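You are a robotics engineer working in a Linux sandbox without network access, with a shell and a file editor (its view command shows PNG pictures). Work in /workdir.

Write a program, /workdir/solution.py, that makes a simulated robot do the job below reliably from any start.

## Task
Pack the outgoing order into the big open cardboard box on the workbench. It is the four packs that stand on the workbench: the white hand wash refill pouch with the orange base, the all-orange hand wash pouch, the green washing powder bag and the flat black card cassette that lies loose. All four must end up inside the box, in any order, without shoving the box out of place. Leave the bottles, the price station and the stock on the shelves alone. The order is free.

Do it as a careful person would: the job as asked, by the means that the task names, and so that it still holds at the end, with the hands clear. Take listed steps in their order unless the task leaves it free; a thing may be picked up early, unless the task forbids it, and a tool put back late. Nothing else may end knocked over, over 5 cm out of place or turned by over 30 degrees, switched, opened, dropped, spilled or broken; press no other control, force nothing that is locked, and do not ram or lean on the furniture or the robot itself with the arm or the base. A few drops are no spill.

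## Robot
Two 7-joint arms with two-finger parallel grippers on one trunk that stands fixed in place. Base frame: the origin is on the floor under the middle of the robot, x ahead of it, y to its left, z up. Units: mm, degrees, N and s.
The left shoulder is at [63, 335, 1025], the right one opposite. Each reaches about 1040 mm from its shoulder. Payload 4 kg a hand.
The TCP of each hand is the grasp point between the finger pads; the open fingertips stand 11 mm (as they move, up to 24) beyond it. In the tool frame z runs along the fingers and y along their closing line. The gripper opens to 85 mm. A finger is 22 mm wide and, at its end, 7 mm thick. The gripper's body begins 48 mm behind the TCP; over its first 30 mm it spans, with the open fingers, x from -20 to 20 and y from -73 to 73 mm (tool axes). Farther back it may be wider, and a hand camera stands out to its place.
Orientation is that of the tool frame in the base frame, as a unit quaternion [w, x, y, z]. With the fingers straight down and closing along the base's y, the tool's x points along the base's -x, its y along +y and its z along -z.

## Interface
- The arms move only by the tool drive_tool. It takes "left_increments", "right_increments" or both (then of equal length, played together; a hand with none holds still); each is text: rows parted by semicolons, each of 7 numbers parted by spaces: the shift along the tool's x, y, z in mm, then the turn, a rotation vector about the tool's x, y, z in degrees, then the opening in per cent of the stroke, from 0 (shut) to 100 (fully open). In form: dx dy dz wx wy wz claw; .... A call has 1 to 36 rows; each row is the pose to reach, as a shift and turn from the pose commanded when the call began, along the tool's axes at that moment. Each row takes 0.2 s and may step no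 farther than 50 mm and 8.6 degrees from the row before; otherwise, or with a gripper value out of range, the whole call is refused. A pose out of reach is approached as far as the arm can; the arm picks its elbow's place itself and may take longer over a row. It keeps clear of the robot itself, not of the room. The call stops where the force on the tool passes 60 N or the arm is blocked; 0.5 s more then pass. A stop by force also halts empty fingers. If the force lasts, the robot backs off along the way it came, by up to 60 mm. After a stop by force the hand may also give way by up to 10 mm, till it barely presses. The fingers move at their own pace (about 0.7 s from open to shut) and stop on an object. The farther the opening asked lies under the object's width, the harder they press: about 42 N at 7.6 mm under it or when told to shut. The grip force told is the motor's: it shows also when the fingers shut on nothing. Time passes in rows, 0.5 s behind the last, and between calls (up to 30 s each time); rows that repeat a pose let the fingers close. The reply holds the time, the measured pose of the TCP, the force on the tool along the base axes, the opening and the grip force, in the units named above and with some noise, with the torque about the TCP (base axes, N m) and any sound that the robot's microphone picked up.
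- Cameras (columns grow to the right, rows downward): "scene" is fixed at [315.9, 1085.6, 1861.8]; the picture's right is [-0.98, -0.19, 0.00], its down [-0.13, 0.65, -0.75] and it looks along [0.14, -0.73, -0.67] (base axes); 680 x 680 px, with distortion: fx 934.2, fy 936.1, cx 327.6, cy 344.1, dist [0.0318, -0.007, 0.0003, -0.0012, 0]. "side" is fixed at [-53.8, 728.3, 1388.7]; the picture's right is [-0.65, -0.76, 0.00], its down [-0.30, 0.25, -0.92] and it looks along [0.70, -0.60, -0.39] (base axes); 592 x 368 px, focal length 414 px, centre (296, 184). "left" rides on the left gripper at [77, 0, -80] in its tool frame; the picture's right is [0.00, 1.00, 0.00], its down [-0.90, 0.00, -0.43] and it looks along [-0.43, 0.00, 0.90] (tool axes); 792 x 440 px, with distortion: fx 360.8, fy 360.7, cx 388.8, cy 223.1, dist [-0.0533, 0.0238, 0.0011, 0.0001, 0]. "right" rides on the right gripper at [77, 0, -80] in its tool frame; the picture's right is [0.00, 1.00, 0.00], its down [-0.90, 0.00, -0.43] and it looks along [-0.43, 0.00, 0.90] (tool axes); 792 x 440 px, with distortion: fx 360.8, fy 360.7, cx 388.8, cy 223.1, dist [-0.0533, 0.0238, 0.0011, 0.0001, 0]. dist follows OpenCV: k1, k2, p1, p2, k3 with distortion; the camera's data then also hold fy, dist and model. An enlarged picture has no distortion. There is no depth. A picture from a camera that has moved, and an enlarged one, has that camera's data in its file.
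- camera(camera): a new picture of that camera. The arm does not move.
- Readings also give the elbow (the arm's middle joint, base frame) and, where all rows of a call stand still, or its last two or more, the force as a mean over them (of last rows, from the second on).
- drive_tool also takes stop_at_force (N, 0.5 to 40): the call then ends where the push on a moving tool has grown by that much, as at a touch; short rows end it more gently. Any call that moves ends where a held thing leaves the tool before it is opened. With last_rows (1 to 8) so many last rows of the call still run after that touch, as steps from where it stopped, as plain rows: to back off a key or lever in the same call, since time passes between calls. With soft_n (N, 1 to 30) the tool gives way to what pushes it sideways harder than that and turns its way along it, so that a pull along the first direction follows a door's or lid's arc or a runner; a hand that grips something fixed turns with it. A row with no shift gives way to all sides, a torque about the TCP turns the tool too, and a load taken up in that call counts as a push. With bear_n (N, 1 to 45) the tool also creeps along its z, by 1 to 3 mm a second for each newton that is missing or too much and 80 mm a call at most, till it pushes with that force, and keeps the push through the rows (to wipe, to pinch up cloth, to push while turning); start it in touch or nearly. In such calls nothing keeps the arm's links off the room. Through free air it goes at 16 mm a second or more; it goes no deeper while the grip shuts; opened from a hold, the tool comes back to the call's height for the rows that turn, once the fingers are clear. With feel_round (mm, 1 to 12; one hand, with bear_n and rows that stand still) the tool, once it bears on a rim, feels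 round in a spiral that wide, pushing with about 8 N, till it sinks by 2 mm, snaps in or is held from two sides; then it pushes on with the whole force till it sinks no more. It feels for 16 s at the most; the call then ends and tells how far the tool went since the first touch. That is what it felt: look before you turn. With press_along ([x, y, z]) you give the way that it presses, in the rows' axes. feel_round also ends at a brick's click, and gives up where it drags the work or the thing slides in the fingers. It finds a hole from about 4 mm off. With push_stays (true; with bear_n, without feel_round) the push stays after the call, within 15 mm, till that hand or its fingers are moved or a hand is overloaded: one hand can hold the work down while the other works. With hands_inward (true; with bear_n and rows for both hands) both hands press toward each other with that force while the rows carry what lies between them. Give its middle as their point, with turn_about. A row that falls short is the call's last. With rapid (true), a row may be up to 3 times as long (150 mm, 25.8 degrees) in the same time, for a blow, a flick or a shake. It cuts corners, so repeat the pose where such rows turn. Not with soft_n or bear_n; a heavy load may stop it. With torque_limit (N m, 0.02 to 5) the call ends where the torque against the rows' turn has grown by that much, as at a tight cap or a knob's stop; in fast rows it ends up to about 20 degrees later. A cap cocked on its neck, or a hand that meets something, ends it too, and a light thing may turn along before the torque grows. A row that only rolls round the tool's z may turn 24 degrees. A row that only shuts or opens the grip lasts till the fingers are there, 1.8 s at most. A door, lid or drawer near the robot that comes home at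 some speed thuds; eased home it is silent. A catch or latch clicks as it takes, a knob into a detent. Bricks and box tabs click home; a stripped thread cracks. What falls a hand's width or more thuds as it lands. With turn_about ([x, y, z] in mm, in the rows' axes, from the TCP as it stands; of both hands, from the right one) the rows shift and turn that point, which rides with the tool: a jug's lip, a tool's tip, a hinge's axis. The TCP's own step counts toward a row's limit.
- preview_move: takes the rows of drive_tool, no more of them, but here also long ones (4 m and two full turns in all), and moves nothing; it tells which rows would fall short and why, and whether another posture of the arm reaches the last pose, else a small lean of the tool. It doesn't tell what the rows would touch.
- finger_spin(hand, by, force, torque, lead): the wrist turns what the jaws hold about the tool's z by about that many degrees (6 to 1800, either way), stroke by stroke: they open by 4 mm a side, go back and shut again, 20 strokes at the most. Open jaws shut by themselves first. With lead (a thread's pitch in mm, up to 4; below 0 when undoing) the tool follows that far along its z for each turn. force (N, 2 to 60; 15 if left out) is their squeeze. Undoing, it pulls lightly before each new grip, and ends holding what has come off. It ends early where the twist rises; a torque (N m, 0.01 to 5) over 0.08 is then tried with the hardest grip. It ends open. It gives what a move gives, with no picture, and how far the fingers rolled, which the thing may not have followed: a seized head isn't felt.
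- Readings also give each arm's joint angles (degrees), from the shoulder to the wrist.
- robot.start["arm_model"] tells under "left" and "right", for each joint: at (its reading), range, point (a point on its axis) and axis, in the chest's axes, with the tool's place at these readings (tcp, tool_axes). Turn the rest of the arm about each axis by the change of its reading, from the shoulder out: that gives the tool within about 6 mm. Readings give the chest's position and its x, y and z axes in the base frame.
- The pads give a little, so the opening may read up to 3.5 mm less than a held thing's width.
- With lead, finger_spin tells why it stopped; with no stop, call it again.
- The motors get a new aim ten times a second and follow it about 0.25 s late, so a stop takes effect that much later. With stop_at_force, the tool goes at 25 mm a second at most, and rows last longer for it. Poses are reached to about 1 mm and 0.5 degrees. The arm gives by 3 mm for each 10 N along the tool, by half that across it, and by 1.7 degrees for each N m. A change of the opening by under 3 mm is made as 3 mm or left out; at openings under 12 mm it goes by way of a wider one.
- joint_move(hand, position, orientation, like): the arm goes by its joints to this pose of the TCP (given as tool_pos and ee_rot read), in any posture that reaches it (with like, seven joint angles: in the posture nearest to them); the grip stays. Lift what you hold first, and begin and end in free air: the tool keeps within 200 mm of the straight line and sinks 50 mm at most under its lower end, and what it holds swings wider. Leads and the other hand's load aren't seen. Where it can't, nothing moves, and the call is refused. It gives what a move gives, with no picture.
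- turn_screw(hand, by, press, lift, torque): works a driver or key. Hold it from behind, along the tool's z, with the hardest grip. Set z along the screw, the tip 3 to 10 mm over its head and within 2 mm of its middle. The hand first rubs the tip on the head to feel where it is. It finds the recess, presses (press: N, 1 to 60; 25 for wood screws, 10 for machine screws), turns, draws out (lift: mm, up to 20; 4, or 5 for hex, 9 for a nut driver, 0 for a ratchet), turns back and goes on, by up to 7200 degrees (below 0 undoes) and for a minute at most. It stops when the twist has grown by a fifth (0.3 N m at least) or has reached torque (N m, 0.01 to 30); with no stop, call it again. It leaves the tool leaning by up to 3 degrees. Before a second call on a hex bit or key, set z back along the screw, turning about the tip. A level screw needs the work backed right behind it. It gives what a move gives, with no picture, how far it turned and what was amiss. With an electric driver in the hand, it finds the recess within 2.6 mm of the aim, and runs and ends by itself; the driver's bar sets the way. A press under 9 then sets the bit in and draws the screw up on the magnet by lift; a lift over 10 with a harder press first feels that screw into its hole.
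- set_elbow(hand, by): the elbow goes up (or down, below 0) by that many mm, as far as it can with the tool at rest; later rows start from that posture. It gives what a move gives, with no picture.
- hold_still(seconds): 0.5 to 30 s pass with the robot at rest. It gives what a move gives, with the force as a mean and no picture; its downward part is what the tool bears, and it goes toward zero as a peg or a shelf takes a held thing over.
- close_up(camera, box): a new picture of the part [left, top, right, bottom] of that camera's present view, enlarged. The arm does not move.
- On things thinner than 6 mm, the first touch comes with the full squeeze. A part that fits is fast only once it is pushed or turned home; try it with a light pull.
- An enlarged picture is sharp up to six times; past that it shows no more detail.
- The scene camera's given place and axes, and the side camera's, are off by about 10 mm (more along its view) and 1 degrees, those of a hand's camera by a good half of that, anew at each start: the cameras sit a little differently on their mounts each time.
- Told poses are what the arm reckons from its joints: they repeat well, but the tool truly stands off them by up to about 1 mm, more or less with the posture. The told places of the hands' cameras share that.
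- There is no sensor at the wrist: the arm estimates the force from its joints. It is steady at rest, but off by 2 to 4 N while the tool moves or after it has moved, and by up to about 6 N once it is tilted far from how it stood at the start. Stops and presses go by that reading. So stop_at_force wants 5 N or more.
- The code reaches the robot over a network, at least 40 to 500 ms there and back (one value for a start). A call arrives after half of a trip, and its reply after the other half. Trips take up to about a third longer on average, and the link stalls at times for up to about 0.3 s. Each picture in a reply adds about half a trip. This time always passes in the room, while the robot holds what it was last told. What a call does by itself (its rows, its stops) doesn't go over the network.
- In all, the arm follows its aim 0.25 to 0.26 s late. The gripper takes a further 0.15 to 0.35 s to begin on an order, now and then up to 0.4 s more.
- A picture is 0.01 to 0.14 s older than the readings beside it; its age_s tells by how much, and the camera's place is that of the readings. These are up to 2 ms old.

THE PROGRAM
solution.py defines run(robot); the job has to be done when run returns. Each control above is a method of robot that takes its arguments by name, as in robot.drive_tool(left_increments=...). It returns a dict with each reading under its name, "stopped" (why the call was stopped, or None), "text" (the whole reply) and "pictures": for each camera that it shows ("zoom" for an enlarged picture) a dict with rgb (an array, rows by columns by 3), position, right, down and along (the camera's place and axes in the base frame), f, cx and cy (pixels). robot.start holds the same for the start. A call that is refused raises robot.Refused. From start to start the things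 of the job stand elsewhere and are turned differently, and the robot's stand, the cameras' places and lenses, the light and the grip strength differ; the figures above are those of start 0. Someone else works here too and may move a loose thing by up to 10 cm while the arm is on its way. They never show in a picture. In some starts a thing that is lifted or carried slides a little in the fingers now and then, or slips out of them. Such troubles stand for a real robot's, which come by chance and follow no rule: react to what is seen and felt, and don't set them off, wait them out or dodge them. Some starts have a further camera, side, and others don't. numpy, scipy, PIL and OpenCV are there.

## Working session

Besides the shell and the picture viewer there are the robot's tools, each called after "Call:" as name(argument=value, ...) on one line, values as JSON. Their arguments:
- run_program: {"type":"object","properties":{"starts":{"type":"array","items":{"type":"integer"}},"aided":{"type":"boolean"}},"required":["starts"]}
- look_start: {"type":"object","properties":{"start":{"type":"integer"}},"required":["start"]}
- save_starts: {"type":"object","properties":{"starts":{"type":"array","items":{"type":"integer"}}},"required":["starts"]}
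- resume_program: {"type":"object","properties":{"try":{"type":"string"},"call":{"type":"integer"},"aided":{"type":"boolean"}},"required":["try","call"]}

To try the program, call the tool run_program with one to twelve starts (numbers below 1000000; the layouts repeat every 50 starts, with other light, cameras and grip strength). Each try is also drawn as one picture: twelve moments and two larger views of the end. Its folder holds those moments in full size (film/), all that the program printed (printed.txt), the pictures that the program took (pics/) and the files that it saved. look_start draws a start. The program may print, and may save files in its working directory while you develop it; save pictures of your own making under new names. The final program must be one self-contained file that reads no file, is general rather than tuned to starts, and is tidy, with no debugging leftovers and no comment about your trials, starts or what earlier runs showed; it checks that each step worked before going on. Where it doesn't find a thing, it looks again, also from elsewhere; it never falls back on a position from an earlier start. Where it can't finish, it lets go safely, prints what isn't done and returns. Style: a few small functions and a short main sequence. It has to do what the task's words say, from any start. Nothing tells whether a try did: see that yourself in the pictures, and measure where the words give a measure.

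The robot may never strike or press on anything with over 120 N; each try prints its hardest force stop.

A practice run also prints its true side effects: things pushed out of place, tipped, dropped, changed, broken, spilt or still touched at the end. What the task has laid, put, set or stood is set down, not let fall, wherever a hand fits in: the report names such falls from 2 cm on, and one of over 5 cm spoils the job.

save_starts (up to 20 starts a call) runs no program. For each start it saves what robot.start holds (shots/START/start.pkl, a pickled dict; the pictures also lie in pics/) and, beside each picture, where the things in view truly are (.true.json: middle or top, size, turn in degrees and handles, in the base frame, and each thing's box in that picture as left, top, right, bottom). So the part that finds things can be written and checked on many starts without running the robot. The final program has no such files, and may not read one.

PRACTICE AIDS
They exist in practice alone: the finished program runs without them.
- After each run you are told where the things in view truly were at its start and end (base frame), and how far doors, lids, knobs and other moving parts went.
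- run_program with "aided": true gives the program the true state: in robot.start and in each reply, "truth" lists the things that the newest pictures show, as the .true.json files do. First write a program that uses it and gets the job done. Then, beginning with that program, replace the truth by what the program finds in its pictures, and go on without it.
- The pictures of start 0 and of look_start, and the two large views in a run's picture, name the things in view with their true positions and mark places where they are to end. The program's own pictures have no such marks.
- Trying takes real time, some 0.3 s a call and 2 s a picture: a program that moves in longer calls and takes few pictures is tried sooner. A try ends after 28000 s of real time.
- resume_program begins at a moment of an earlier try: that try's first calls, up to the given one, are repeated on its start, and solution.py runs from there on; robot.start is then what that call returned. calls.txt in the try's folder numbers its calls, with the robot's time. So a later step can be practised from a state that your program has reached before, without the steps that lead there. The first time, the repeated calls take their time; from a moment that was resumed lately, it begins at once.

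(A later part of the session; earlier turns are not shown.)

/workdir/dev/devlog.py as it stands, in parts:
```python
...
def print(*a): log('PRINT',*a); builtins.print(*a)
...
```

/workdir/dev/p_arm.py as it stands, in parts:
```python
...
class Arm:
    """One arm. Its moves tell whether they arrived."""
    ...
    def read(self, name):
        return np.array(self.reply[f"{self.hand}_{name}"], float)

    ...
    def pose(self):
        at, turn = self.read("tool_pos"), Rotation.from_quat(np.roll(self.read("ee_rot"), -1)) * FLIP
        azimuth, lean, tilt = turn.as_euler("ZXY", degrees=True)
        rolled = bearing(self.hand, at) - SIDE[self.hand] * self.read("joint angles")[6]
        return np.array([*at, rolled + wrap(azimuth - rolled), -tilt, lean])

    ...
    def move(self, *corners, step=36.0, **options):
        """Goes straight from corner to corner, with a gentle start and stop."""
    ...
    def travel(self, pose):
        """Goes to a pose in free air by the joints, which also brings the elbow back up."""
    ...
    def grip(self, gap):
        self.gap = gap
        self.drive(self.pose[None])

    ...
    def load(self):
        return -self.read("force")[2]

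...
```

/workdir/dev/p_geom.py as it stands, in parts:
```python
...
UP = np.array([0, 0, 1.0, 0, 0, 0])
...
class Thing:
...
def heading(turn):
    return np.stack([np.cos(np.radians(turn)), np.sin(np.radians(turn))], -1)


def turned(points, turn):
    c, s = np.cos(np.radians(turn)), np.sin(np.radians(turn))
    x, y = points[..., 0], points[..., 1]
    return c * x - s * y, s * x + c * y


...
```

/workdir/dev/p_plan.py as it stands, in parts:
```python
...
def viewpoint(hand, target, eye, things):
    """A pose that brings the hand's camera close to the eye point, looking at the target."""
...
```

```bash
cd /workdir/dev; python sm.py 103; for s in 10 18; do echo == $s; awk '/PLAN.*\[.green.\]/,0' ../runs/103_start$s/log.txt | cut -c1-260 | sed 's/ j=\[[^]]*\]//'; done
```

```text
103_start10 T C1.8 c1.8 c1.5 ✓ W0.8 w0.8 ✓ O1.3 o1.0 ✓ G1.2 g1.4 ✓ sw13 c:1.7/1,1.8/2,1.8/3,0.5/2 w:0.7/4,0.7/4,0.6/7 o:0.9/6,0.4/44 g:0.5/93
103_start18 T P6.5/30s C1.8 c1.8 c1.5 ✓ P6.5/18s W0.8 w0.6 ✓ P6.3/9s O1.2 o0.9 ✓ P6.5/6s G1.0 g1.0 SNAG19 ✓ sw36 c:1.7/1,1.7/3,1.5/3,0.8/4 w:0.6/4,0.6/4,0.5/53 o:0.7/4,0.5/51 g:0.5/92
103_start24 T P18.8/44s C1.8 c1.8 c1.7 ✓ P18.3/20s W0.9 w0.8!v17[-6.0, 3.0, -3.0] ✓ P18.8/15s O0.9 o0.8 ✓ P20.8/8s G1.3 g1.0!v27[-9.0, -1.0, -1.0] ✓ sw27 c:1.7/1,1.8/1,1.8/1,1.6/2 w:0.6/4,0.7/4,1.3/5 o:0.7/5,0.7/9 g:0.8/4
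103_start42 T C1.8 c1.6 c1.4 ✓ W0.9 w0.8 ✓ P7.6/15s O1.3 o0.8 ✓ G1.3 g1.3 ✓ PRINT The green pack was set down in the box, but could not be made out there. sw21 c:1.8/1,1.8/0,1.8/0,1.7/1 w:0.5/18,0.4/2,0.4/16 o:0.5/12,0.4/4 g:0.2/23,0.2/37
103_start47 T C1.8 c1.8 c1.2 ✓ W1.1 w0.7!v17[-7.0, -5.0, -5.0] ✓ O1.1 o0.9 ✓ G1.4 g1.1 ✓ sw28 c:1.8/0,1.7/1,1.7/2,1.7/1 w:0.4/14,0.4/2,0.6/6 o:0.8/7,1.0/5 g:0.8/2
103_start300 T C1.8 c1.6 c1.1 ✓ W1.0 w0.9 ✓ O1.2 o1.2 ✓ G1.3 g1.1!v27[6.0, -1.0, -1.0] ✓ sw16 c:1.7/2,1.8/2,1.6/2,1.6/2 w:0.4/1,0.5/1,0.6/2 o:0.5/4,0.6/12 g:1.0/5
== 10
PLAN 3.0 0s ['green'] [15. 10. 22.  9. 53.  9. 43. 61. 83.  4. -5. -2. -6. 21.]
    travel t=281 r [ 499.4 -450.2 1320.4  -10.    37.9    0.2] err=[-0.6 -0.2  0.4] sw=-1 
    travel t=284 l [ 737.   414.2 1084.7    5.5   43.7   -1.1] err=[ 0.5  0.1 -0.3] sw=1 
    travel t=288 l [ 818.3  413.4 1085.1    5.    24.9    1.5] err=[ 0.2 -0.8  0.1] sw=0 
  loc v26 green n=2 [845.7 420.7  91.1] s=1.17 was [846.3 420.6  91.4] err [0.8 3.3 0.1] z870
    travel t=294 l [ 775.6  413.6 1203.9   91.    10.7  -30.7] err=[ 0.5 -0.9  0.1] sw=0 
    take t=303 l [ 832.9  420.4 1018.6   91.3    9.3  -22.4] err=[-0.2 -0.1  0.6] F=[ 0.8 -0.6  1.6] w=55.1 sw=0 
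  loc v27 green n=1 [846.5 421.3  90.9] s=1.39 was [845.7 420.7  91.1] err [ 1.3  2.5 -0.1] z870
    take t=308 l [832.8 420.9 933.   91.2   9.5 -22. ] err=[-0.3  0.4  0. ] F=[-1.   1.9  1.1] w=55.1 sw=1 
    take t=310 l [832.4 420.4 931.9  90.9   9.8 -21.4] err=[-0.4 -0.5 -1.1] F=[-0.6  1.5  0.9] w=7.9 sw=1 
WAY [833 420 933  91  10 -22] [ 617   28 1209   54   16  -16] [622  23 942  54  14   5] [622  23 942  54  14   5] gf 35.4
TAKE green -> True
    carry t=315 l [ 773.8  415.2 1205.4   91.    10.2  -30.9] err=[-1.3  0.7  1.6] F=[ -0.2   1.1 -10.2] w=7.6 sw=0 ext=-74:74 uvz=[ -4 -18 -65] box=[637.0, -49.0]47.0 
    carry t=319 l [ 617.5   27.9 1208.2   54.3   16.5  -16.4] err=[ 0.9  0.3 -0.6] F=[-0.6 -1.1 -9.2] w=6.3 sw=4 ext=-79:78 uvz=[  3  -6 -71] box=[637.0, -49.0]47.0 
    lower t=323 l [621.3  23.4 980.4  54.2  14.1   5.1] err=[-0.2  0.2 -1.5] F=[ 1.2  2.2 -7.6] w=5.9 sw=5 ext=-78:71 uvz=[  0   8 -73] box=[637.0, -49.0]47.0 
    lower t=326 l [621.6  23.2 949.4  54.2  14.2   5. ] err=[ 0.1  0.  15.5] F=[ 1.5  0.1 -3.3] w=5.6 sw=4 ext=-77:71 uvz=[  0   8 -72] box=[637.0, -49.0]47.0 STOP row 7 (left hand): the force on the tool changed by as much
    lower t=327 l [621.3  23.  946.9  53.7  14.    4.9] err=[-0.2 -0.2 13. ] F=[-2.4  0.3 -0.3] w=5.9 sw=4 ext=-77:71 uvz=[  0   8 -71] box=[637.0, -49.0]47.0 STOP row 4 (left hand): the force on the tool changed by as much
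    let_go t=330 l [621.8  23.  945.7  53.8  14.    5.3] err=[ 0.5  0.  -1.2] F=[ 0.3  1.4 -0.8] w=54.8 sw=4 ext=-80:74 uvz=[  1  23 -72] box=[637.0, -49.0]47.0 
    let_go t=331 l [620.9  23.3 959.4  53.7  13.5   4.6] err=[-0.5  0.2 -2.5] F=[1.6 1.9 0.6] w=54.8 sw=4 ext=-77:78 uvz=[  3  24 -84] box=[637.0, -49.0]47.0 
    let_go t=334 l [621.2  23.6 976.3  54.3  14.    4.7] err=[-0.3  0.4 -0.6] F=[ 2.1  0.6 -0.5] w=54.8 sw=4 ext=-75:79 uvz=[   5   28 -101] box=[638.0, -49.0]47.0 
    let_go t=337 l [621.3  23.2 992.6  54.2  13.9   4.3] err=[-0.  -0.2  0.7] F=[-0.3  0.2  1.4] w=54.8 sw=4 ext=-79:75 uvz=[   4   15 -118] box=[638.0, -49.0]47.0 
    let_go t=339 l [ 621.    23.2 1006.9   54.3   14.3    2.9] err=[ 0.  -0.5  0. ] F=[ 1.1 -0.1  0.1] w=54.8 sw=3 ext=-106:45 uvz=[ -23  -83 -195] box=[638.0, -49.0]47.0 
    let_go t=342 l [ 621.2   24.  1022.4   53.9   14.6    1.4] err=[0.5 0.  0.5] F=[-0.8  0.2  1.3] w=54.8 sw=4 ext=-105:47 uvz=[ -23  -84 -209] box=[638.0, -49.0]47.0 
    let_go t=345 l [ 615.5   27.7 1209.    54.    16.5  -16.4] err=[-1.1  0.1  0.2] F=[-1.  -0.2 -0.4] w=54.8 sw=3 ext=-105:47 uvz=[ -23  -90 -396] box=[638.0, -49.0]47.0 
LET_GO green -> None
CARRY green -> True
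    pack_next t=346 l [ 615.6   27.7 1208.7   54.    16.5  -16.4] err=[ 0.1  0.  -0.3] F=[-1.  -0.3 -0.4] w=54.8 sw=3 
    pack_next t=348 l [ 615.6   27.7 1208.7   54.    16.5  -16.4] err=[0. 0. 0.] F=[-0.9 -0.2 -0.4] w=85.1 sw=3 
    travel t=353 l [ 593.7   26.3 1256.7  -31.2   24.7   -6.9] err=[ 0.2 -0.4  0.3] sw=4 
    travel t=355 l [ 578.2  -56.  1233.6  -35.8   24.5    6.3] err=[0.2 0.5 0.2] sw=1 
  loc v29 box n=2 [632.7 -48.7  46.8] s=0.89 was [633.2 -48.5  46.3] err [-3.4  4.1 -0.2] z880
  loc v29 green IN n=2 [587.5 -12.6  59.4] s=0.45 was [622.2  29.   54.1] err [-17.5  91.3   nan] z813
  loc v29 orange IN n=2 [ 506.  -102.7   79.5] s=0.42 was [515.7 -56.6  79.1] err [-43.4   5.1   nan] z877
  loc v29 white IN n=2 [ 604.1 -145.9    9. ] s=0.59 was [ 607.5 -142.4    9.4] err [-6.9  0.2  nan] z877
  loc v29 cassette IN n=2 [756.3 -19.5  20.2] s=0.53 was [743.3 -19.3  21.1] err [ 0.8  1.3 -0.8] z781
    travel t=361 l [ 499.8  450.2 1320.5   10.    37.7   -0. ] err=[-0.2  0.2  0.5] sw=1 
END [('box', array([632.7, -48.7,  46.8])), ('green', array([587.5, -12.6,  59.4])), ('orange', array([ 506. , -102.7,   79.5])), ('white', array([ 604.1, -145.9,    9. ])), ('cassette', array([756.3, -19.5,  20.2]))]
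== 18
PLAN 6.5 6s ['green'] [ 10.  30.  -3. -12.  15.   4. -91.  56.  -4.  -0.  24.  22.   7.   7.]
    travel t=350 r [ 499.6 -450.2 1320.   -10.1   37.9    0.2] err=[-0.4 -0.2  0. ] sw=-2 
    travel t=354 l [ 761.9  420.  1098.5    6.    17.8  -18.8] err=[-0.1  0.2  0.1] sw=-0 
    travel t=358 l [ 753.7  303.3 1098.5   -1.6   21.4   19. ] err=[ 0.1 -0.2 -0.1] sw=1 
  loc v26 green n=2 [804.7 361.4  -5.1] s=1.01 was [804.6 363.6  -5.3] err [ 0.9 -1.5 -0.1] z870
    travel t=362 l [ 789.7  360.7 1218.6   -5.    34.2    0.1] err=[-0.1 -0.1 -0.1] sw=4 
    take t=371 l [ 804.8  361.2 1030.3   -5.1   30.8   -0.3] err=[ 0.  -0.4 -0. ] F=[1.9 0.2 2.8] w=55.2 sw=2 
  loc v27 green n=1 [797.8 361.3  -5.5] s=0.98 was [804.7 361.4  -5.1] err [-6.  -2.3 -0.5] z870
    take t=377 l [805.1 362.1 945.3  -5.1  30.3  -0.4] err=[ 0.3  0.5 -0. ] F=[ 2.8 -1.8  3.3] w=55.2 sw=3 
    take t=380 l [805.1 361.9 946.1  -5.1  30.5  -0.5] err=[ 0.  -0.2  0.8] F=[ 3.6 -1.2  1.2] w=2.8 sw=2 
WAY [805 362 945  -5  30   0] [ 804  146 1221  -19   37    2] [811 145 973 -19  30   2] [811 145 950 -19  30   2] gf 26.7
TAKE green -> True
    carry t=383 l [ 790.8  360.7 1217.6   -5.    33.4    0.1] err=[ 1.  -0.1 -1.1] F=[ 1.2 -0.4 -7.7] w=2.0 sw=3 ext=-77:78 uvz=[  7   1 -86] box=[852.0, 48.0]145.0 
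    carry t=386 l [ 803.7  146.2 1219.5  -18.8   37.3    2.6] err=[-0.2 -0.3 -1.2] F=[ 1.5 -0.3 -8.7] w=1.5 sw=3 ext=-77:66 uvz=[  8   2 -88] box=[852.0, 48.0]145.0 
    lower t=390 l [ 811.3  145.6 1014.3  -18.7   30.5    1.8] err=[0.  0.7 1.6] F=[ 3.  -2.1 -8.2] w=1.5 sw=2 ext=-65:85 uvz=[ -3   2 -91] box=[852.0, 48.0]145.0 
    lower t=393 l [810.8 144.4 974.  -18.2  30.5   1.8] err=[-0.5 -0.5 31.6] F=[ 2.  -1.5 -2.5] w=2.0 sw=1 ext=-67:85 uvz=[ -3   2 -97] box=[852.0, 48.0]145.0 STOP row 8 (left hand): the force on the tool changed by as much
    lower t=395 l [810.6 145.  969.4 -18.6  31.    1.9] err=[-0.7  0.1 27. ] F=[ 1.8  0.4 -1. ] w=1.5 sw=2 ext=-69:86 uvz=[ -4   2 -93] box=[852.0, 48.0]145.0 STOP row 4 (left hand): the force on the tool changed by as much
    let_go t=398 l [810.  144.9 969.1 -18.2  30.6   2.3] err=[-0.6 -0.1 -0.3] F=[-0.6 -1.1  0.1] w=55.2 sw=2 ext=-73:85 uvz=[ -6  17 -92] box=[852.0, 48.0]145.0 
    let_go t=400 l [812.5 145.3 977.6 -18.7  30.3   1.3] err=[ 1.7  0.3 -6.8] F=[-0.3 -3.4 -8.5] w=54.7 sw=2 ext=-75:86 uvz=[ -7  22 -97] box=[852.0, 48.0]145.0 
    let_go t=403 l [810.4 144.7 972.7 -18.7  31.    2.2] err=[-0.2 -0.3  3.3] F=[ 0.3 -2.  -2.2] w=54.7 sw=2 ext=-74:86 uvz=[ -6  23 -95] box=[852.0, 48.0]145.0 
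    let_go t=405 l [811.4 145.7 960.8 -18.5  31.8   2.2] err=[0.8 0.7 7.4] F=[-0.1 -2.2  8.4] w=56.0 sw=2 ext=-76:84 uvz=[ -8  21 -87] box=[852.0, 48.0]145.0 
    let_go t=407 l [810.3 144.4 964.9 -18.4  30.8   1.9] err=[-0.3 -0.6 -4.5] F=[ 0.2 -0.6  3.8] w=55.6 sw=2 ext=-77:85 uvz=[ -8  24 -90] box=[852.0, 48.0]145.0 
    let_go t=409 l [810.5 144.6 961.5 -18.4  30.3   1.5] err=[ 0.2  0.2 -3.4] F=[ 0.6 -1.6  3.3] w=75.6 sw=2 ext=-79:84 uvz=[-10  30 -86] box=[852.0, 48.0]145.0 
    let_go t=411 l [810.3 144.8 964.1 -18.3  30.5   1.9] err=[-0.2  0.2  2.6] F=[ 1.8 -2.   4.8] w=56.0 sw=2 ext=-82:85 uvz=[-11  25 -89] box=[852.0, 48.0]145.0 
    let_go t=413 l [810.7 145.1 976.4 -18.7  30.3   1.5] err=[-0.1  0.1 -8. ] F=[-0.2 -2.5 -7.3] w=55.2 sw=2 ext=-80:85 uvz=[-10  25 -96] box=[852.0, 48.0]145.0 
    let_go t=417 l [809.7 145.3 972.3 -18.5  31.2   2.2] err=[-0.9  0.3  2.9] F=[ 2.1 -1.2  2.1] w=55.6 sw=2 ext=-80:70 uvz=[-18  23 -97] box=[852.0, 48.0]145.0 
    let_go t=419 l [811.1 144.3 954.5 -18.5  31.    2.3] err=[ 0.5 -0.7  1.1] F=[ 2.7 -1.4  7.2] w=56.0 sw=2 ext=-90:68 uvz=[-21  21 -80] box=[852.0, 48.0]145.0 
    let_go t=421 l [810.1 145.3 967.5 -19.   30.8   1.8] err=[-0.5  0.3 -1.9] F=[ 2.2 -1.7  0.7] w=55.6 sw=2 ext=-90:65 uvz=[-23  20 -92] box=[852.0, 48.0]145.0 
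    let_go t=423 l [810.5 145.5 969.4 -18.8  31.    1.9] err=[0.4 0.2 1.9] F=[ 1.9 -1.8  5.4] w=2.0 sw=2 ext=-87:64 uvz=[-22   9 -94] box=[852.0, 48.0]145.0 
    let_go t=426 l [810.7 146.  967.9 -18.6  30.5   1.5] err=[ 0.2  0.5 -1.5] F=[ 2.5 -2.4  0.5] w=54.7 sw=2 ext=-89:66 uvz=[-22  -4 -91] box=[852.0, 48.0]145.0 
    let_go t=428 l [810.6 144.3 985.2 -18.9  31.    1.9] err=[-0.2 -0.7  0.8] F=[ 0.8 -2.5 -0.3] w=54.7 sw=2 ext=-92:62 uvz=[ -23   21 -110] box=[852.0, 48.0]145.0 
    let_go t=431 l [810.7 145.4 999.6 -18.7  30.6   2. ] err=[-0.4  0.5  0.2] F=[ 0.2 -2.   0.6] w=54.7 sw=2 ext=-93:59 uvz=[ -26   22 -125] box=[852.0, 48.0]145.0 
    let_go t=435 l [ 811.1  144.9 1014.4  -18.7   30.6    2. ] err=[-0.1  0.   0. ] F=[ 1.7 -1.9 -1.5] w=54.7 sw=2 ext=-84:72 uvz=[ -20   11 -138] box=[852.0, 48.0]145.0 
    let_go t=439 l [ 810.9  144.8 1029.   -18.7   30.6    2. ] err=[ 0.2 -0.2 -0.4] F=[ 2.3 -1.4  0.2] w=54.7 sw=2 ext=-66:194 uvz=[  59  -55 -206] box=[852.0, 48.0]145.0 
    let_go t=442 l [ 810.6  144.6 1044.1  -18.5   31.6    1.9] err=[ 0.4 -0.5 -0.3] F=[ 2.7 -1.6 -0.1] w=54.7 sw=2 ext=-65:194 uvz=[  59  -55 -221] box=[852.0, 48.0]145.0 
    let_go t=446 l [ 803.8  148.  1219.4  -18.2   36.8    2.1] err=[-0.1  1.5 -1.3] F=[ 1.5 -1.8  1.2] w=54.7 sw=5 ext=-58:202 uvz=[  66  -56 -396] box=[852.0, 48.0]145.0 
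LET_GO green -> None
CARRY green -> True
    pack_next t=448 l [ 803.6  147.2 1220.6  -18.3   36.9    2.1] err=[-0.2 -0.8  1.2] F=[ 1.2 -1.7  1. ] w=54.7 sw=6 
    pack_next t=450 l [ 803.6  147.1 1220.6  -18.3   36.9    2.1] err=[ 0.  -0.1  0. ] F=[ 1.3 -1.7  0.9] w=85.3 sw=6 
    travel t=451 l [ 778.4  119.2 1219.9  -20.3   37.2   -7.1] err=[-0.1 -0.2  0.4] sw=3 
    travel t=454 l [ 766.6   37.9 1205.6  -19.7   37.8    6.8] err=[ 0.3  0.6 -0.6] sw=1 
  loc v29 box n=2 [854.4  45.1 -34.6] s=0.82 was [854.   47.7 -35.2] err [ 3.6 -1.   0.4] z880
  loc v29 green IN n=2 [798.5 150.7  59.2] s=0.45 was [811.5 145.9 -18.6] err [40.1 82.6  nan] z823
  loc v29 orange IN n=2 [ 902.8 -108.   -71.2] s=0.54 was [817.6   9.9  19.2] err [45.9 23.2  nan] z850
  loc v29 white IN n=2 [743.8  39.2 -83.7] s=0.45 was [750.1  59.4   7.3] err [-44.5 -28.5   nan] z853
  loc v29 cassette IN n=2 [953.2  50.3 -25.9] s=0.75 was [938.1  47.1 -19.7] err [3.2 3.  0.1] z781
    travel t=460 l [ 499.7  449.8 1319.5    9.9   38.1    0.2] err=[-0.3 -0.2 -0.5] sw=2 
END [('box', array([854.4,  45.1, -34.6])), ('green', array([798.5, 150.7,  59.2])), ('orange', array([ 902.8, -108. ,  -71.2])), ('white', array([743.8,  39.2, -83.7])), ('cassette', array([953.2,  50.3, -25.9]))]
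```

View /workdir/runs/103_start10/film.png

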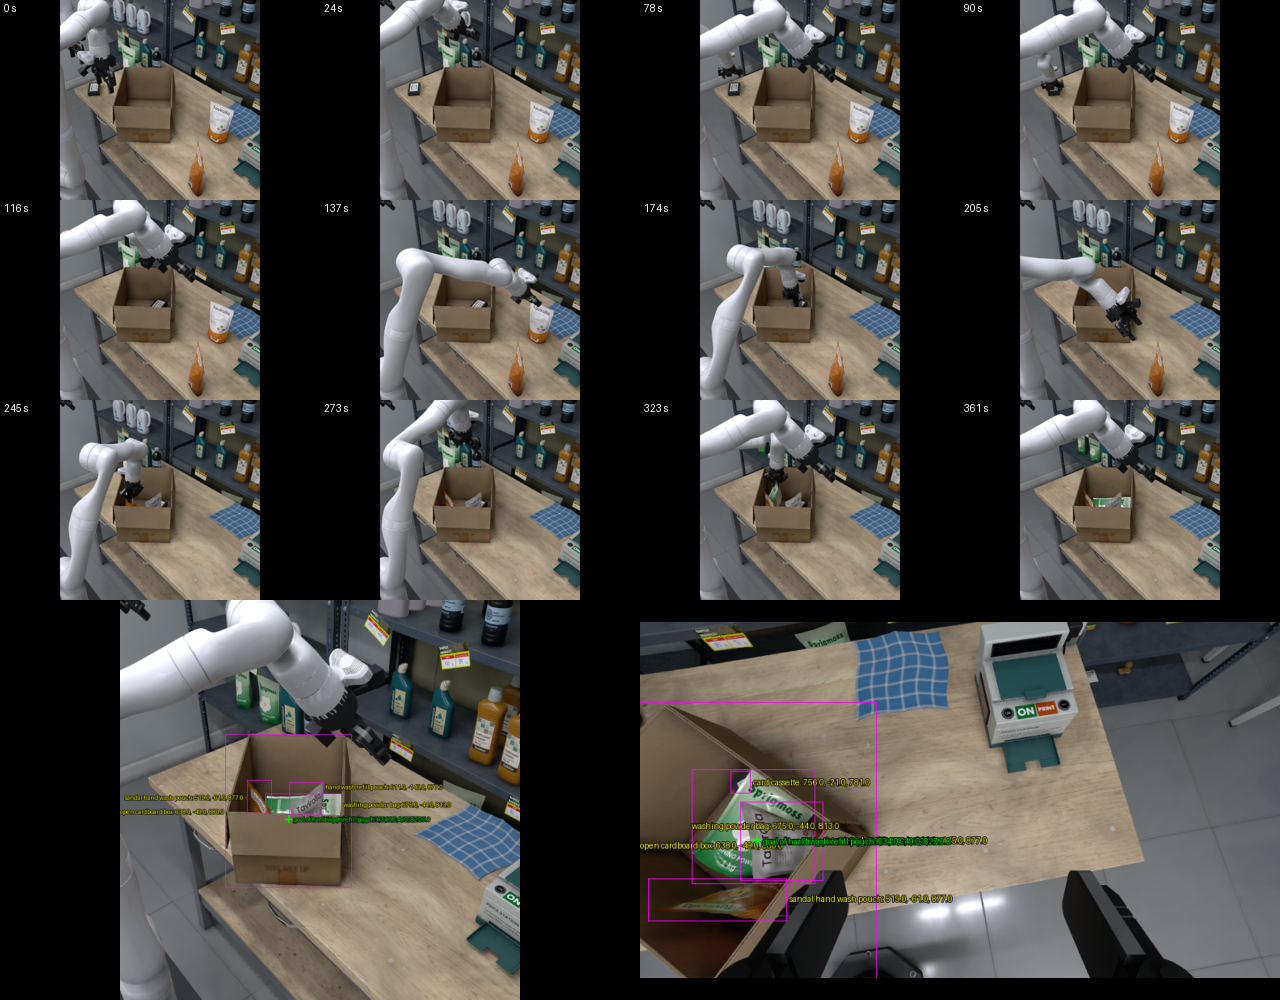

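```bash
cd /workdir/dev; cat px.sh; for f in x16.py x17.py x18.py x19.py t_hang.py t_top.py t_wall2.py; do echo "#### $f"; cat $f; done; ls ../runs | tail -40
```

```text
cd /workdir/dev; (cat p_geom.py p_see.py p_plan.py p_arm.py $1; echo "$2") > ../solution.py
#### x16.py

np.set_printoptions(precision=1, suppress=True, linewidth=200)
def log(*a):
    with open('log.txt','a') as f: print(*a,file=f)
def bag(a):
    return [t for t in a.reply['truth'] if 'powder' in t['name']][0]
def seam(a):
    t=bag(a); p=a.pose; c=np.array([np.r_[turned(np.array(k[:2])-p[:2],-p[3]),k[2]] for k in t['corners']])
    top=c[c[:,2]>930]
    if len(top)<1: return np.array([np.nan,np.nan,t['centre'][2]])
    return np.r_[(top[top[:,0].argmin(),:2]+top[top[:,0].argmax(),:2])/2,t['centre'][2]]
def wait(a,s): a.reply=a.robot.hold_still(seconds=s)
def direct(a): a.grip(55)
def staged(a):
    a.grip(18); wait(a,1.5); a.grip(35); wait(a,.5); a.grip(55)
def pressed(a):
    a.move(a.pose-14*UP,step=5); a.grip(55)
PROCS=[direct,staged,pressed]
def pic(a,tag):
    im=a.robot.close_up(camera='right',box=[266,90,526,440])['pictures']['zoom']['rgb']; cv2.imwrite(f'x_{tag}.png',im[...,::-1])
    log(tag,a.pose,'F',a.read('force'),'w',a.read('width'),seam(a))
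def run(robot):
    a=Arm(robot,'left'); b=Arm(robot,'right')
    a.travel(SURVEY[-1]); robot.camera(camera='left'); wait(a,.5); t=bag(a); c=np.array(t['centre']); out=bearing('left',c)
    home=np.r_[c[:2],936,out+wrap(t['yaw']-out,180),18,0]
    b.travel(np.array([c[0]+15,c[1]-290,960,95,88,0.]))
    a.travel(home+150*UP); a.gap=55; a.move(home,step=10); pic(a,'00')
    for k in range(3):
        a.grip(0); pic(a,f'{k}1'); a.move(a.pose+120*UP,step=28); wait(a,3)
        p=home+[0,0,0,0,0,[0,5,-5][k]]; a.move(p+45*UP,step=20); pic(a,f'{k}2')
        a.settle(p-25*UP,7.9); pic(a,f'{k}3'); a.grip(55); pic(a,f'{k}4'); wait(a,2); pic(a,f'{k}5'); a.move(home,step=8)
#### x17.py

np.set_printoptions(precision=1, suppress=True, linewidth=200)
def show(a,tag):
    t=[t for t in a.reply.get('truth') or [] if 'powder' in t['name']]; x=''
    if t:
        p=a.pose; c=np.array([np.r_[turned(np.array(k[:2])-p[:2],-p[3]),k[2]] for k in t[0]['corners']]); top=c[c[:,2]>930]
        x=f"v{top[:,1].round().astype(int).tolist()} cz{t[0]['centre'][2]:.0f}"
    return f"{tag}:F{a.load():.0f} {x}"
def run(robot):
    a=Arm(robot,'left'); a.gap=0; robot.camera(camera='left'); a.reply=robot.hold_still(seconds=.5); o=[show(a,'0')]; here=a.pose
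    for g in OPEN:
        if g<0: a.move(a.pose+g*UP,step=6)
        else: a.grip(g)
        o.append(show(a,f'g{g}'))
    for h in range(15,90,15):
        a.move(here+h*UP,step=8); a.reply=robot.hold_still(seconds=.6); o.append(show(a,f'u{h}'))
    print(' | '.join(o))
#### x18.py

np.set_printoptions(precision=1, suppress=True, linewidth=200)
def show(a,tag):
    t=[t for t in a.reply.get('truth') or [] if 'powder' in t['name']]; x=''
    if t:
        p=a.pose; c=np.array([np.r_[turned(np.array(k[:2])-p[:2],-p[3]),k[2]] for k in t[0]['corners']]); top=c[c[:,2]>930]
        x=f"v{top[:,1].round().astype(int).tolist()} cz{t[0]['centre'][2]:.0f}"
    return f"{tag}:F{a.load():.0f} {x}"
def run(robot):
    a=Arm(robot,'left'); a.gap=0; robot.camera(camera='left'); a.reply=robot.hold_still(seconds=.5); o=[show(a,'0')]; here=a.pose
    a.move(a.pose+45*UP,step=20); p=a.pose+SHIFT; a.move(p,step=20); o.append(show(a,'hang')); a.settle(p-70*UP,7.9); o.append(show(a,'set')); here=a.pose
    for g in OPEN:
        if g<0: a.move(a.pose+g*UP,step=6)
        else: a.grip(g)
        o.append(show(a,f'g{g}'))
    for h in range(15,90,15):
        a.move(here+h*UP,step=8); a.reply=robot.hold_still(seconds=.6); o.append(show(a,f'u{h}'))
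    print(' | '.join(o))
#### x19.py

np.set_printoptions(precision=1, suppress=True, linewidth=200)
def log(*a):
    with open('log.txt','a') as f: print(*a,file=f)
def bag(a):
    return [t for t in a.reply['truth'] if 'powder' in t['name']][0]
def seam(a):
    t=bag(a); p=a.pose; c=np.array([np.r_[turned(np.array(k[:2])-p[:2],-p[3]),k[2]] for k in t['corners']])
    top=c[c[:,2]>930]
    if len(top)<1: return np.array([np.nan,np.nan,t['centre'][2]])
    return np.r_[(top[top[:,0].argmin(),:2]+top[top[:,0].argmax(),:2])/2,t['centre'][2]]
def wait(a,s): a.reply=a.robot.hold_still(seconds=s)
def direct(a): a.grip(55)
def staged(a):
    a.grip(18); wait(a,1.5); a.grip(35); wait(a,.5); a.grip(55)
def pressed(a):
    a.move(a.pose-14*UP,step=5); a.grip(55)
PROCS=[direct,staged,pressed]
def pic(a,tag):
    im=a.robot.close_up(camera='right',box=[266,90,526,440])['pictures']['zoom']['rgb']; cv2.imwrite(f'x_{tag}.png',im[...,::-1])
    log(tag,a.pose,'F',a.read('force'),'w',a.read('width'),seam(a))
def run(robot):
    a=Arm(robot,'left'); b=Arm(robot,'right')
    a.travel(SURVEY[-1]); robot.camera(camera='left'); wait(a,.5); t=bag(a); c=np.array(t['centre']); out=bearing('left',c)
    home=np.r_[c[:2],936,out+wrap(t['yaw']-out,180),18,0]; V=np.r_[heading(home[3]+90),0,0,0,0]
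    b.travel(np.array([c[0]-25,c[1]-290,960,87,88,0.]))
    a.travel(home+150*UP); a.gap=85; a.move(home,step=10); pic(a,'00'); n=0
    for k in range(2):
        for d in (20,-20,35,-35):
            a.move(home+V*(d+np.sign(d)*34),step=8); wait(a,.5); n+=1; pic(a,f'{n:02d}a'); a.move(home,step=8); wait(a,1.5); pic(a,f'{n:02d}b')
        if k==0:
            a.grip(0); a.move(a.pose+120*UP,step=28); wait(a,8); a.move(home+45*UP,step=20); a.settle(home-25*UP,7.9); a.grip(85); a.move(home,step=8); pic(a,'04c')
#### t_hang.py
import re,glob,sys
import numpy as np
def nums(s): return np.array(re.findall(r'-?\d+\.?\d*|nan',s),float)
rows=[]
for d in sorted(glob.glob('/workdir/runs/0[56]*')):
    try: L=open(d+'/log.txt').read().split('\n')
    except: continue
    cur=[]
    for l in L:
        s=l.strip()
        if s.startswith('WAY'): cur=[]
        elif s.startswith(('carry','lower','let_go')):
            F=nums(re.search(r'F=(\[[^\]]*\])',l)[1]); z=nums(re.search(r' [lr] (\[[^\]]*\])',l)[1])[2]
            m=re.search(r'uvz=(\[[^\]]*\])',l); cz=nums(m[1])[2]+z if m else np.nan
            cur.append((s.split()[0],-F[2],z,cz))
        elif s.startswith('LET_GO') and 'cassette' not in s:
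            c=[x for x in cur if x[0]=='carry']; lo=[x for x in cur if x[0]=='lower']; lg=[x for x in cur if x[0]=='let_go']
            if c and lo: rows.append((d.split('/')[-1],s.split()[1],c[-1][1],lo[0][1],len(lg),[round(x[1],1) for x in lg[1:6]],[round(x[3]) if x[3]==x[3] else 0 for x in lg[:8]]))
print(len(rows))
for name in('green','orange','white'):
    R=[r for r in rows if r[1]==name]; a=np.array([(r[2],r[3]) for r in R]); e=np.array([max(r[5]) for r in R if r[4]<=7])
    print(name,len(R),'over',np.percentile(a[:,0],[0,5,50,95,100]).round(1),'near',np.percentile(a[:,1],[0,5,50,95,100]).round(1),'diff',np.percentile(a[:,0]-a[:,1],[0,5,50,95,100]).round(1),'empty max',np.percentile(e,[0,5,50,95,100]).round(1))
    ok=[r for r in R if r[4]<=7]
    for f,n in ((lambda r:(r[2]+r[3])/2,'mean'),(lambda r:r[2],'over'),(lambda r:max(r[2],r[3]),'max')):
        print('   margin',n,np.percentile([f(r)-max(r[5]) for r in ok],[0,5,50,95,100]).round(1))
for r in rows:
    if r[4]>7: print(r)
#### t_top.py
import re,glob,sys
import numpy as np
def nums(s): return np.array(re.findall(r'-?\d+\.?\d*|nan',s),float)
rows=[]
for d in sorted(glob.glob('/workdir/runs/0[56]*')):
    try: L=open(d+'/log.txt').read().split('\n')
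    except: continue
    cur=[]
    for l in L:
        s=l.strip()
        if s.startswith('WAY'): cur=[]
        elif s.startswith(('carry','lower','let_go')):
            F=nums(re.search(r'F=(\[[^\]]*\])',l)[1]); p=nums(re.search(r' [lr] (\[[^\]]*\])',l)[1])
            m=re.search(r'uvz=(\[[^\]]*\])',l)
            if m: cur.append((s.split()[0],-F[2],p,nums(m[1]),float(re.search(r'w=(\S+)',l)[1])))
        elif s.startswith('LET_GO green'):
            c=[x for x in cur if x[0]=='carry']; lo=[x for x in cur if x[0]=='lower']; lg=[x for x in cur if x[0]=='let_go']
            if c and lo and lg:
                z=[x[2][2]+x[3][2] for x in lg]
                print(d.split('/')[-1],'tilt,lean',lo[-1][2][4:].round().astype(int),'z',round(lo[-1][2][2]),'F',round(lo[-1][1]),'v',[int(x[3][1]) for x in lo],[int(x[3][1]) for x in lg[:7]],'u',int(lo[-1][3][0]),'cz',round(lo[-1][2][2]+lo[-1][3][2]),round(z[0]),round(z[-1]),'TOPPLE' if z[-1]<865 else '')
#### t_wall2.py
import re,glob,sys
from ld import *
def nums(s): return np.array(re.findall(r'-?\d+\.?\d*|nan',s),float)
R=[]
for d in sorted(glob.glob('/workdir/runs/0[568]*')):
    try: L=open(d+'/log.txt').read().split('\n')
    except: continue
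    cur=[]
    for l in L:
        s=l.strip()
        if s.startswith('WAY'): cur=[]
        elif s.startswith(('lower','let_go')):
            p=nums(re.search(r' [lr] (\[[^\]]*\])',l)[1]); m=re.search(r'uvz=(\[[^\]]*\]) box=(\[[^\]]*\])(\S+)',l)
            if m: cur.append((s.split()[0],p,nums(m[1]),np.r_[nums(m[2]),float(m[3])]))
        elif s.startswith('LET_GO green') and len(cur)>5:
            lo=[x for x in cur if x[0]=='lower'][-1]; lg=[x for x in cur if x[0]=='let_go']; p=lo[1]; b=lo[3]
            v=np.median([x[2][1] for x in lg[1:5]]); c=p[:2]+np.r_[turned(np.array([lo[2][0],0]),p[3])]
            t=np.radians(np.arange(0,360,10)); e=np.c_[72*np.cos(t),39*np.sin(t)]
            def gap(off):
                w=c+np.c_[turned(e+[0,off],p[3])]; uu,vv=turned(w-b[:2],-b[2]); return min(181-abs(uu).max(),135.5-abs(vv).max())
            last=[rec(f)['truth'].get(NAMES['green']) for f in sorted(glob.glob(d+'/v*_review.pkl'))[-1:]]
            R.append((gap(v),gap(0),v,last[0]['centre'][2] if last and last[0] else np.nan,d.split('/')[-1]))
R.sort()
for r in R:
    if r[0]<22 or r[3]<870: print('gap %3.0f planned %3.0f v %3.0f endz %3.0f %s'%r)
print(len(R),np.percentile([r[1] for r in R],[0,10,25,50,75]).round(),np.percentile([abs(r[2]) for r in R],[50,75,90,95,100]).round())
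083_start188
083_start42
083_start47
084_start47
085_start209
085_start218
085_start222
085_start230
085_start231
085_start234
085_start235
086_start300
086_start301
086_start302
086_start303
086_start304
086_start305
086_start306
087_start300
088_start300
089_start300
090_start300
091_start20
092_start20
093_start5
094_start300
095_start47
096_start300
097_start47
098_start42
099_start300
100_start47
101_start42
102_start5
103_start10
103_start18
103_start24
103_start300
103_start42
103_start47
```

```bash
cd /workdir/runs/103_start10; tail -32 calls.txt | cut -c1-150; ls; cd /workdir; python - <<'E'
import json,glob
f=sorted(glob.glob('shots/10/**/*.true.json',recursive=True))[0]
for t in json.load(open(f)) if isinstance(json.load(open(f)),list) else json.load(open(f)).get('things',[]):
    if 'bag' in t['name'] or 'refill' in t['name']: print(t)
E
```

```text
113 284.3 s camera
114 287.9 s joint_move
115 288.0 s camera
116 294.2 s joint_move
117 303.0 s drive_tool
118 303.1 s camera
119 307.8 s drive_tool
120 310.4 s drive_tool
121 314.6 s drive_tool
122 318.7 s drive_tool
123 322.9 s drive_tool
124 325.5 s drive_tool
125 327.0 s drive_tool
126 329.6 s drive_tool
127 331.2 s drive_tool
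128 332.4 s hold_still
129 334.1 s drive_tool
130 335.3 s hold_still
131 336.7 s drive_tool
132 337.9 s hold_still
133 339.4 s drive_tool
134 340.6 s hold_still
135 342.0 s drive_tool
136 343.2 s hold_still
137 345.4 s drive_tool
138 346.3 s drive_tool
139 347.7 s drive_tool
140 353.1 s joint_move
141 353.2 s camera
142 355.0 s joint_move
143 355.1 s camera
144 360.7 s joint_move
calls.txt
film
film.png
log.txt
pics
printed.txt
solution.py
v000_start.pkl
v001_tour.pkl
v002_tour.pkl
v003_tour.pkl
v004_tour.pkl
v005_tour.pkl
v006_tour.pkl
v007_tour.pkl
v008_tour.pkl
v009_inspect.pkl
v010_inspect.pkl
v011_still_there.pkl
v012_still_there.pkl
v013_review.pkl
v014_review.pkl
v015_inspect.pkl
v016_inspect.pkl
v017_still_there.pkl
v018_review.pkl
v019_review.pkl
v020_inspect.pkl
v021_inspect.pkl
v022_still_there.pkl
v023_review.pkl
v024_review.pkl
v025_inspect.pkl
v026_inspect.pkl
v027_still_there.pkl
v028_review.pkl
v029_review.pkl
{'name': 'washing powder bag', 'centre': [849.0, 420.0, 870.0], 'size': [160.0, 78.0, 220.0], 'yaw': -89.0, 'tilt': 0, 'foot_top_z': [760.0, 980.0], 'box': [503, 369, 540, 451]}
{'name': 'hand wash refill pouch', 'centre': [820.0, -414.0, 872.0], 'size': [125.0, 72.0, 225.0], 'yaw': 104.0, 'tilt': 0, 'foot_top_z': [760.0, 985.0], 'box': [25, 401, 93, 439]}
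```

```bash
cd /workdir/runs; ls 093_start5 102_start5; cat 093_start5/log.txt; cat 102_start5/log.txt; python - <<'E'
import cv2,glob,numpy as np
fs=sorted(glob.glob('/workdir/runs/093_start5/x_*.png'))
ims=[cv2.resize(cv2.imread(f),None,fx=1,fy=1) for f in fs]
h=420; ims=[cv2.resize(i,(int(i.shape[1]*h/i.shape[0]),h)) for i in ims]
for i,f in zip(ims,fs): cv2.putText(i,f[-6:-4],(5,25),0,.8,(0,0,255),2)
rows=[np.hstack(ims[:6]),np.hstack([ims[0]]+ims[6:11])]
cv2.imwrite('/workdir/dev/out/a.png',np.vstack(rows))
E
```

```text
093_start5:
calls.txt
film
film.png
log.txt
pics
printed.txt
solution.py
x_00.png
x_01.png
x_02.png
x_03.png
x_04.png
x_05.png
x_11.png
x_12.png
x_13.png
x_14.png
x_15.png
x_21.png
x_22.png
x_23.png
x_24.png
x_25.png

102_start5:
calls.txt
film
film.png
log.txt
pics
printed.txt
solution.py
x_00.png
x_01a.png
x_01b.png
x_02a.png
x_02b.png
x_03a.png
x_03b.png
x_04a.png
x_04b.png
x_04c.png
x_05a.png
x_05b.png
x_06a.png
x_06b.png
x_07a.png
x_07b.png
x_08a.png
x_08b.png
00 [620.6 498.3 935.4  95.   18.2  -0.2] F [-1.   2.5 -0.1] w 55.2 [  0.3   1.1 869. ]
01 [620.5 498.8 935.5  95.1  18.   -0.2] F [ 1.2  3.9 -3.5] w 6.5 [ -0.6   2.1 869. ]
02 [619.6 498.3 980.7  95.   18.   -0.1] F [  1.5   1.3 -12.1] w 4.8 [  2.6  10.4 908. ]
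03 [621.3 497.6 941.3  95.   17.9  -0.1] F [ 0.9  0.5 -2.8] w 4.3 [  3.4  11.  870. ]
04 [620.4 497.3 941.7  94.9  17.7  -0.3] F [ 0.9  0.5 -1.7] w 55.6 [ -2.  -14.5 869. ]
05 [620.3 497.3 941.6  94.9  17.7  -0.2] F [ 0.8  0.5 -1.7] w 55.6 [ -2.1 -15.1 869. ]
11 [620.1 498.4 934.9  95.   18.3  -0.1] F [ 1.4  2.5 -0.5] w 5.2 [ -1.5  10.3 869. ]
12 [619.8 498.5 981.   95.1  18.2   5. ] F [  1.5   1.4 -11. ] w 3.6 [  2.1   7.1 904. ]
13 [621.1 497.9 946.8  94.8  18.4   4.6] F [ 1.9  3.5 -1.2] w 1.6 [ -0.1   4.1 869. ]
14 [620.6 498.  946.5  94.8  18.6   4.5] F [ 0.4  2.  -1.7] w 54.8 [  0.3   9.6 869. ]
15 [620.7 498.  946.6  94.8  18.6   4.5] F [ 0.3  2.1 -1.7] w 54.8 [  1.2   8.1 869. ]
21 [618.5 497.6 932.9  95.5  17.    0.8] F [ 0.1  3.2 -0.4] w 6.0 [  0.8   3.9 868. ]
22 [620.7 498.2 979.9  95.2  18.1  -5.2] F [  0.5   2.7 -12.7] w 4.8 [ 86.6  10.4 910. ]
23 [621.1 497.4 948.6  95.1  17.9  -5.6] F [ 1.6  0.8 -4.8] w 1.6 [  4.5   4.2 869. ]
24 [620.8 497.4 947.8  95.1  17.9  -5.2] F [ 0.9  0.9 -2. ] w 54.8 [  0.8   2.2 869. ]
25 [620.7 497.5 947.9  95.1  18.   -5.2] F [ 0.8  0.9 -1.9] w 54.8 [  0.6   1.2 869. ]
00 [618.8 498.4 935.6  95.   17.8  -0. ] F [-0.2  2.2 -0.9] w 85.2 [  0.3  -3.2 869. ]
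01a [566.7 493.3 936.5  95.1  18.1   0.3] F [2.1 1.4 0.6] w 85.2 [  0.6 -18.4 869. ]
01b [619.2 497.7 936.3  95.   17.9   0. ] F [-0.4  4.1 -1.2] w 85.2 [  0.6  -2.9 869. ]
02a [673.4 502.7 936.   95.   17.8   0.1] F [-0.1  2.4 -0.1] w 85.2 [ -0.1  18.5 868. ]
02b [621.1 498.3 936.   95.   17.9   0. ] F [ 1.6  0.7 -0.1] w 85.2 [ -0.4  -0.9 869. ]
03a [550.6 491.9 935.3  95.1  18.3  -0.3] F [ 2.1  2.5 -1.7] w 85.2 [  0.5 -12.  870. ]
03b [620.3 497.3 936.   95.1  17.7  -0.1] F [ 1.4  2.7 -0.8] w 85.2 [  0.4   1.8 869. ]
04a [688.2 504.2 936.6  95.1  17.9   0.5] F [0.5 3.2 1.8] w 85.2 [  0.2  15.2 868. ]
04b [620.7 498.  935.   94.8  18.2  -0.1] F [1.2 1.  0.2] w 85.2 [ -0.1   4.2 869. ]
04c [619.8 497.9 934.3  95.1  18.1  -0.2] F [ 1.4  1.  -0.4] w 85.2 [ -5.8 -15.7 869. ]
05a [566.4 493.8 936.3  95.1  18.1  -0.2] F [ 1.3  3.1 -0.8] w 85.2 [ -5.1 -19.7 869. ]
05b [619.7 497.6 936.1  95.1  17.7   0.1] F [ 1.8  2.1 -1.6] w 85.2 [ -5.6 -16.4 869. ]
06a [673.9 503.  935.9  94.7  18.   -0.2] F [ 0.1  0.6 -1.6] w 85.2 [ -6.2  28.  869. ]
06b [620.2 497.7 936.3  95.1  18.1   0. ] F [ 1.   2.4 -2.1] w 85.2 [ -6.  -14.3 869. ]
07a [551.1 491.7 936.4  95.1  17.9   0. ] F [ 1.4  2.4 -1.5] w 85.2 [ -2.5 -14.2 869. ]
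07b [620.5 497.9 935.6  95.1  17.9   0. ] F [ 0.1  2.2 -0.6] w 85.2 [ -5.9 -17.  869. ]
08a [688.  503.4 935.7  94.8  18.1   0.2] F [-0.7  2.9 -1. ] w 85.2 [ -5.6  27.6 869. ]
08b [620.2 498.2 936.1  94.9  18.1   0. ] F [ 0.8  0.  -2.1] w 85.2 [ -5.5  -9.4 869. ]
```

View /workdir/dev/out/a.png

```text
read_image /workdir/dev/out/a.png failed: ret.returncode=1, ret.stderr=b'convert: the picture is 4524x840 pixels; each side may be at most 4096\n'
```

```bash
cd /workdir/runs; python - <<'E'
import cv2,glob,numpy as np
fs=sorted(glob.glob('/workdir/runs/093_start5/x_*.png'))
ims=[cv2.imread(f) for f in fs]; print(ims[0].shape)
h=440; ims=[cv2.resize(i,(int(i.shape[1]*h/i.shape[0]),h)) for i in ims]
ims=[i[:,i.shape[1]//2-150:i.shape[1]//2+150].copy() for i in ims]
for i,f in zip(ims,fs): cv2.putText(i,f[-6:-4],(5,25),0,.8,(0,0,255),2)
rows=[np.hstack(ims[:5]),np.hstack(ims[6:11])]
cv2.imwrite('/workdir/dev/out/a.png',np.vstack(rows))
E
```

```text
(441, 792, 3)
```

View /workdir/dev/out/a.png

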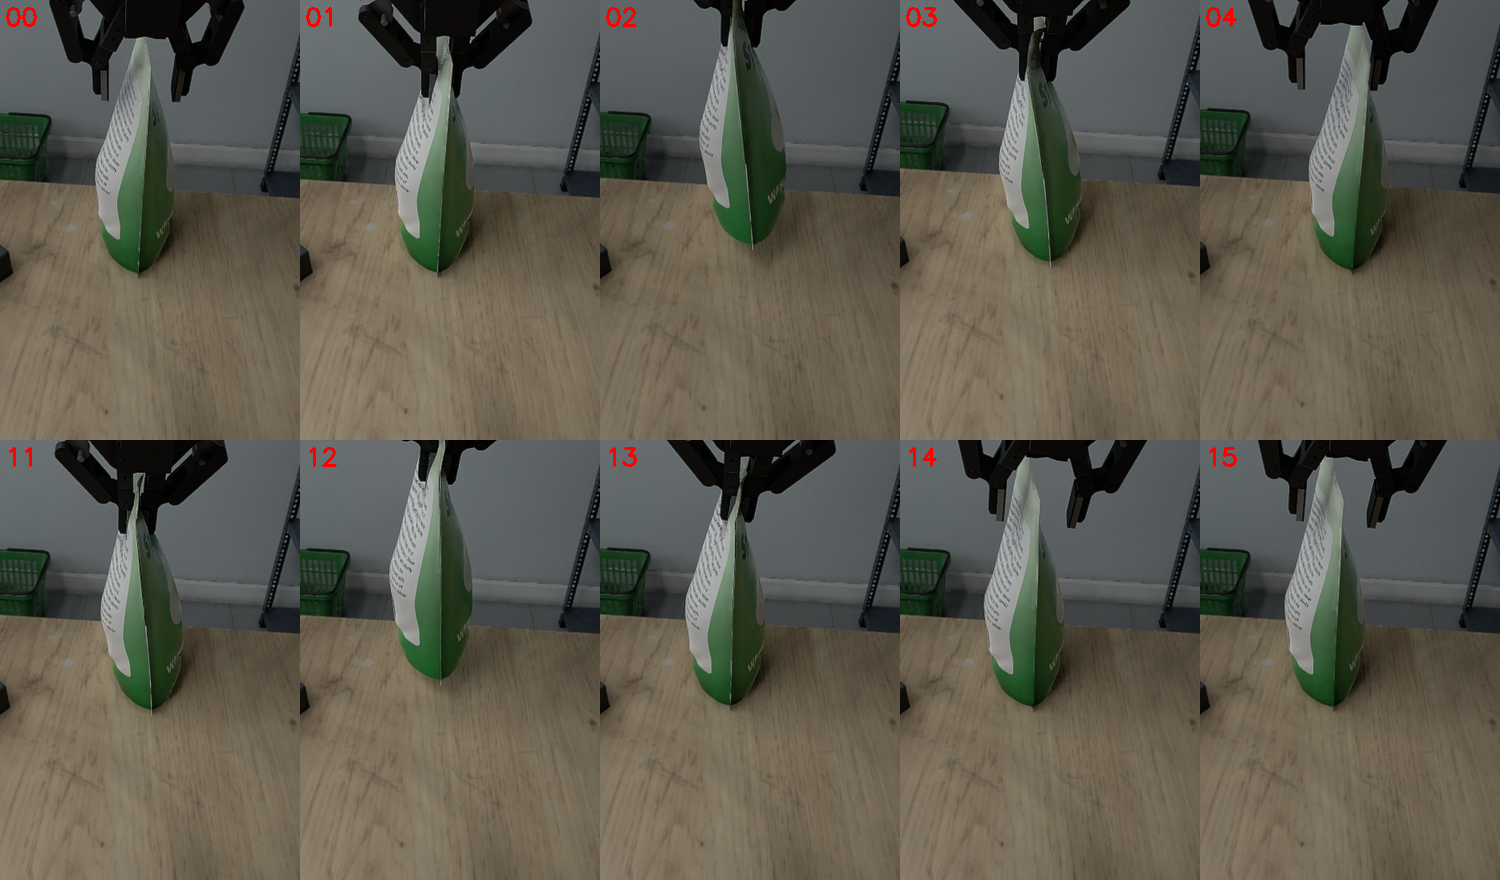

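```bash
cd /workdir/dev; cat > x20.py <<'E'

np.set_printoptions(precision=0, suppress=True, linewidth=200)
def log(*a):
    with open('log.txt','a') as f: print(*a,file=f)
def show(a,tag,b=None):
    t=[t for t in a.reply.get('truth') or [] if 'powder' in t['name']]; x=''
    if t:
        p=a.pose; f=lambda k:np.r_[turned(np.array(k[:2])-p[:2],-p[3]),k[2]].round().astype(int).tolist()
        x=f"c{f(t[0]['centre'])} {[f(k) for k in t[0].get('corners',[])]} { {k:v for k,v in t[0].items() if k not in('centre','corners','name','box')} }"
    log(f"{tag}: z{a.pose[2]:.0f} F{a.read('force')} {x}")
    if b:
        for cam in CAMS:
            im=a.robot.camera(camera=cam)['pictures'][cam]['rgb']; cv2.imwrite(f'x_{cam}_{tag}.png',im[...,::-1])
def run(robot):
    a=Arm(robot,'left'); b=Arm(robot,'right'); a.gap=0; robot.camera(camera='left')
    if EYE is not None: b.travel(EYE)
    a.reply=robot.hold_still(seconds=.5); show(a,'00',b); here=a.pose
    for k,g in enumerate(OPEN):
        if g<0: a.move(a.pose+g*UP,step=6)
        else: a.grip(g)
        show(a,f'0{k+1}',b)
    for h in range(15,90,15):
        a.move(here+h*UP,step=8); a.reply=robot.hold_still(seconds=.6); show(a,f'{h}',b)
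E
python - <<'E'
import sys; sys.path.insert(0,'/workdir/dev')
import os; os.chdir('/workdir/dev')
from ld import *
box=Thing('box',(362,271,240),0,.5,0,np.array([637,-49,47.]))
tgt=np.array([621,23,880.]); eye=np.array([621,23,0])+np.r_[-230*heading(54),1130]
p=viewpoint('right',tgt,eye,[box]); print(p.round().tolist(), eye)
E
```

```text
[500.0, -138.0, 1085.0, 46.0, 58.0, 6.0] [ 485.81 -163.07 1130.  ]
```

```bash
cd /workdir/dev; sh px.sh x20.py "OPEN=[20,55]; CAMS=['right','left']; EYE=np.array([490,-150,1085,46,58,6.])"
```

```text
(no output)
```

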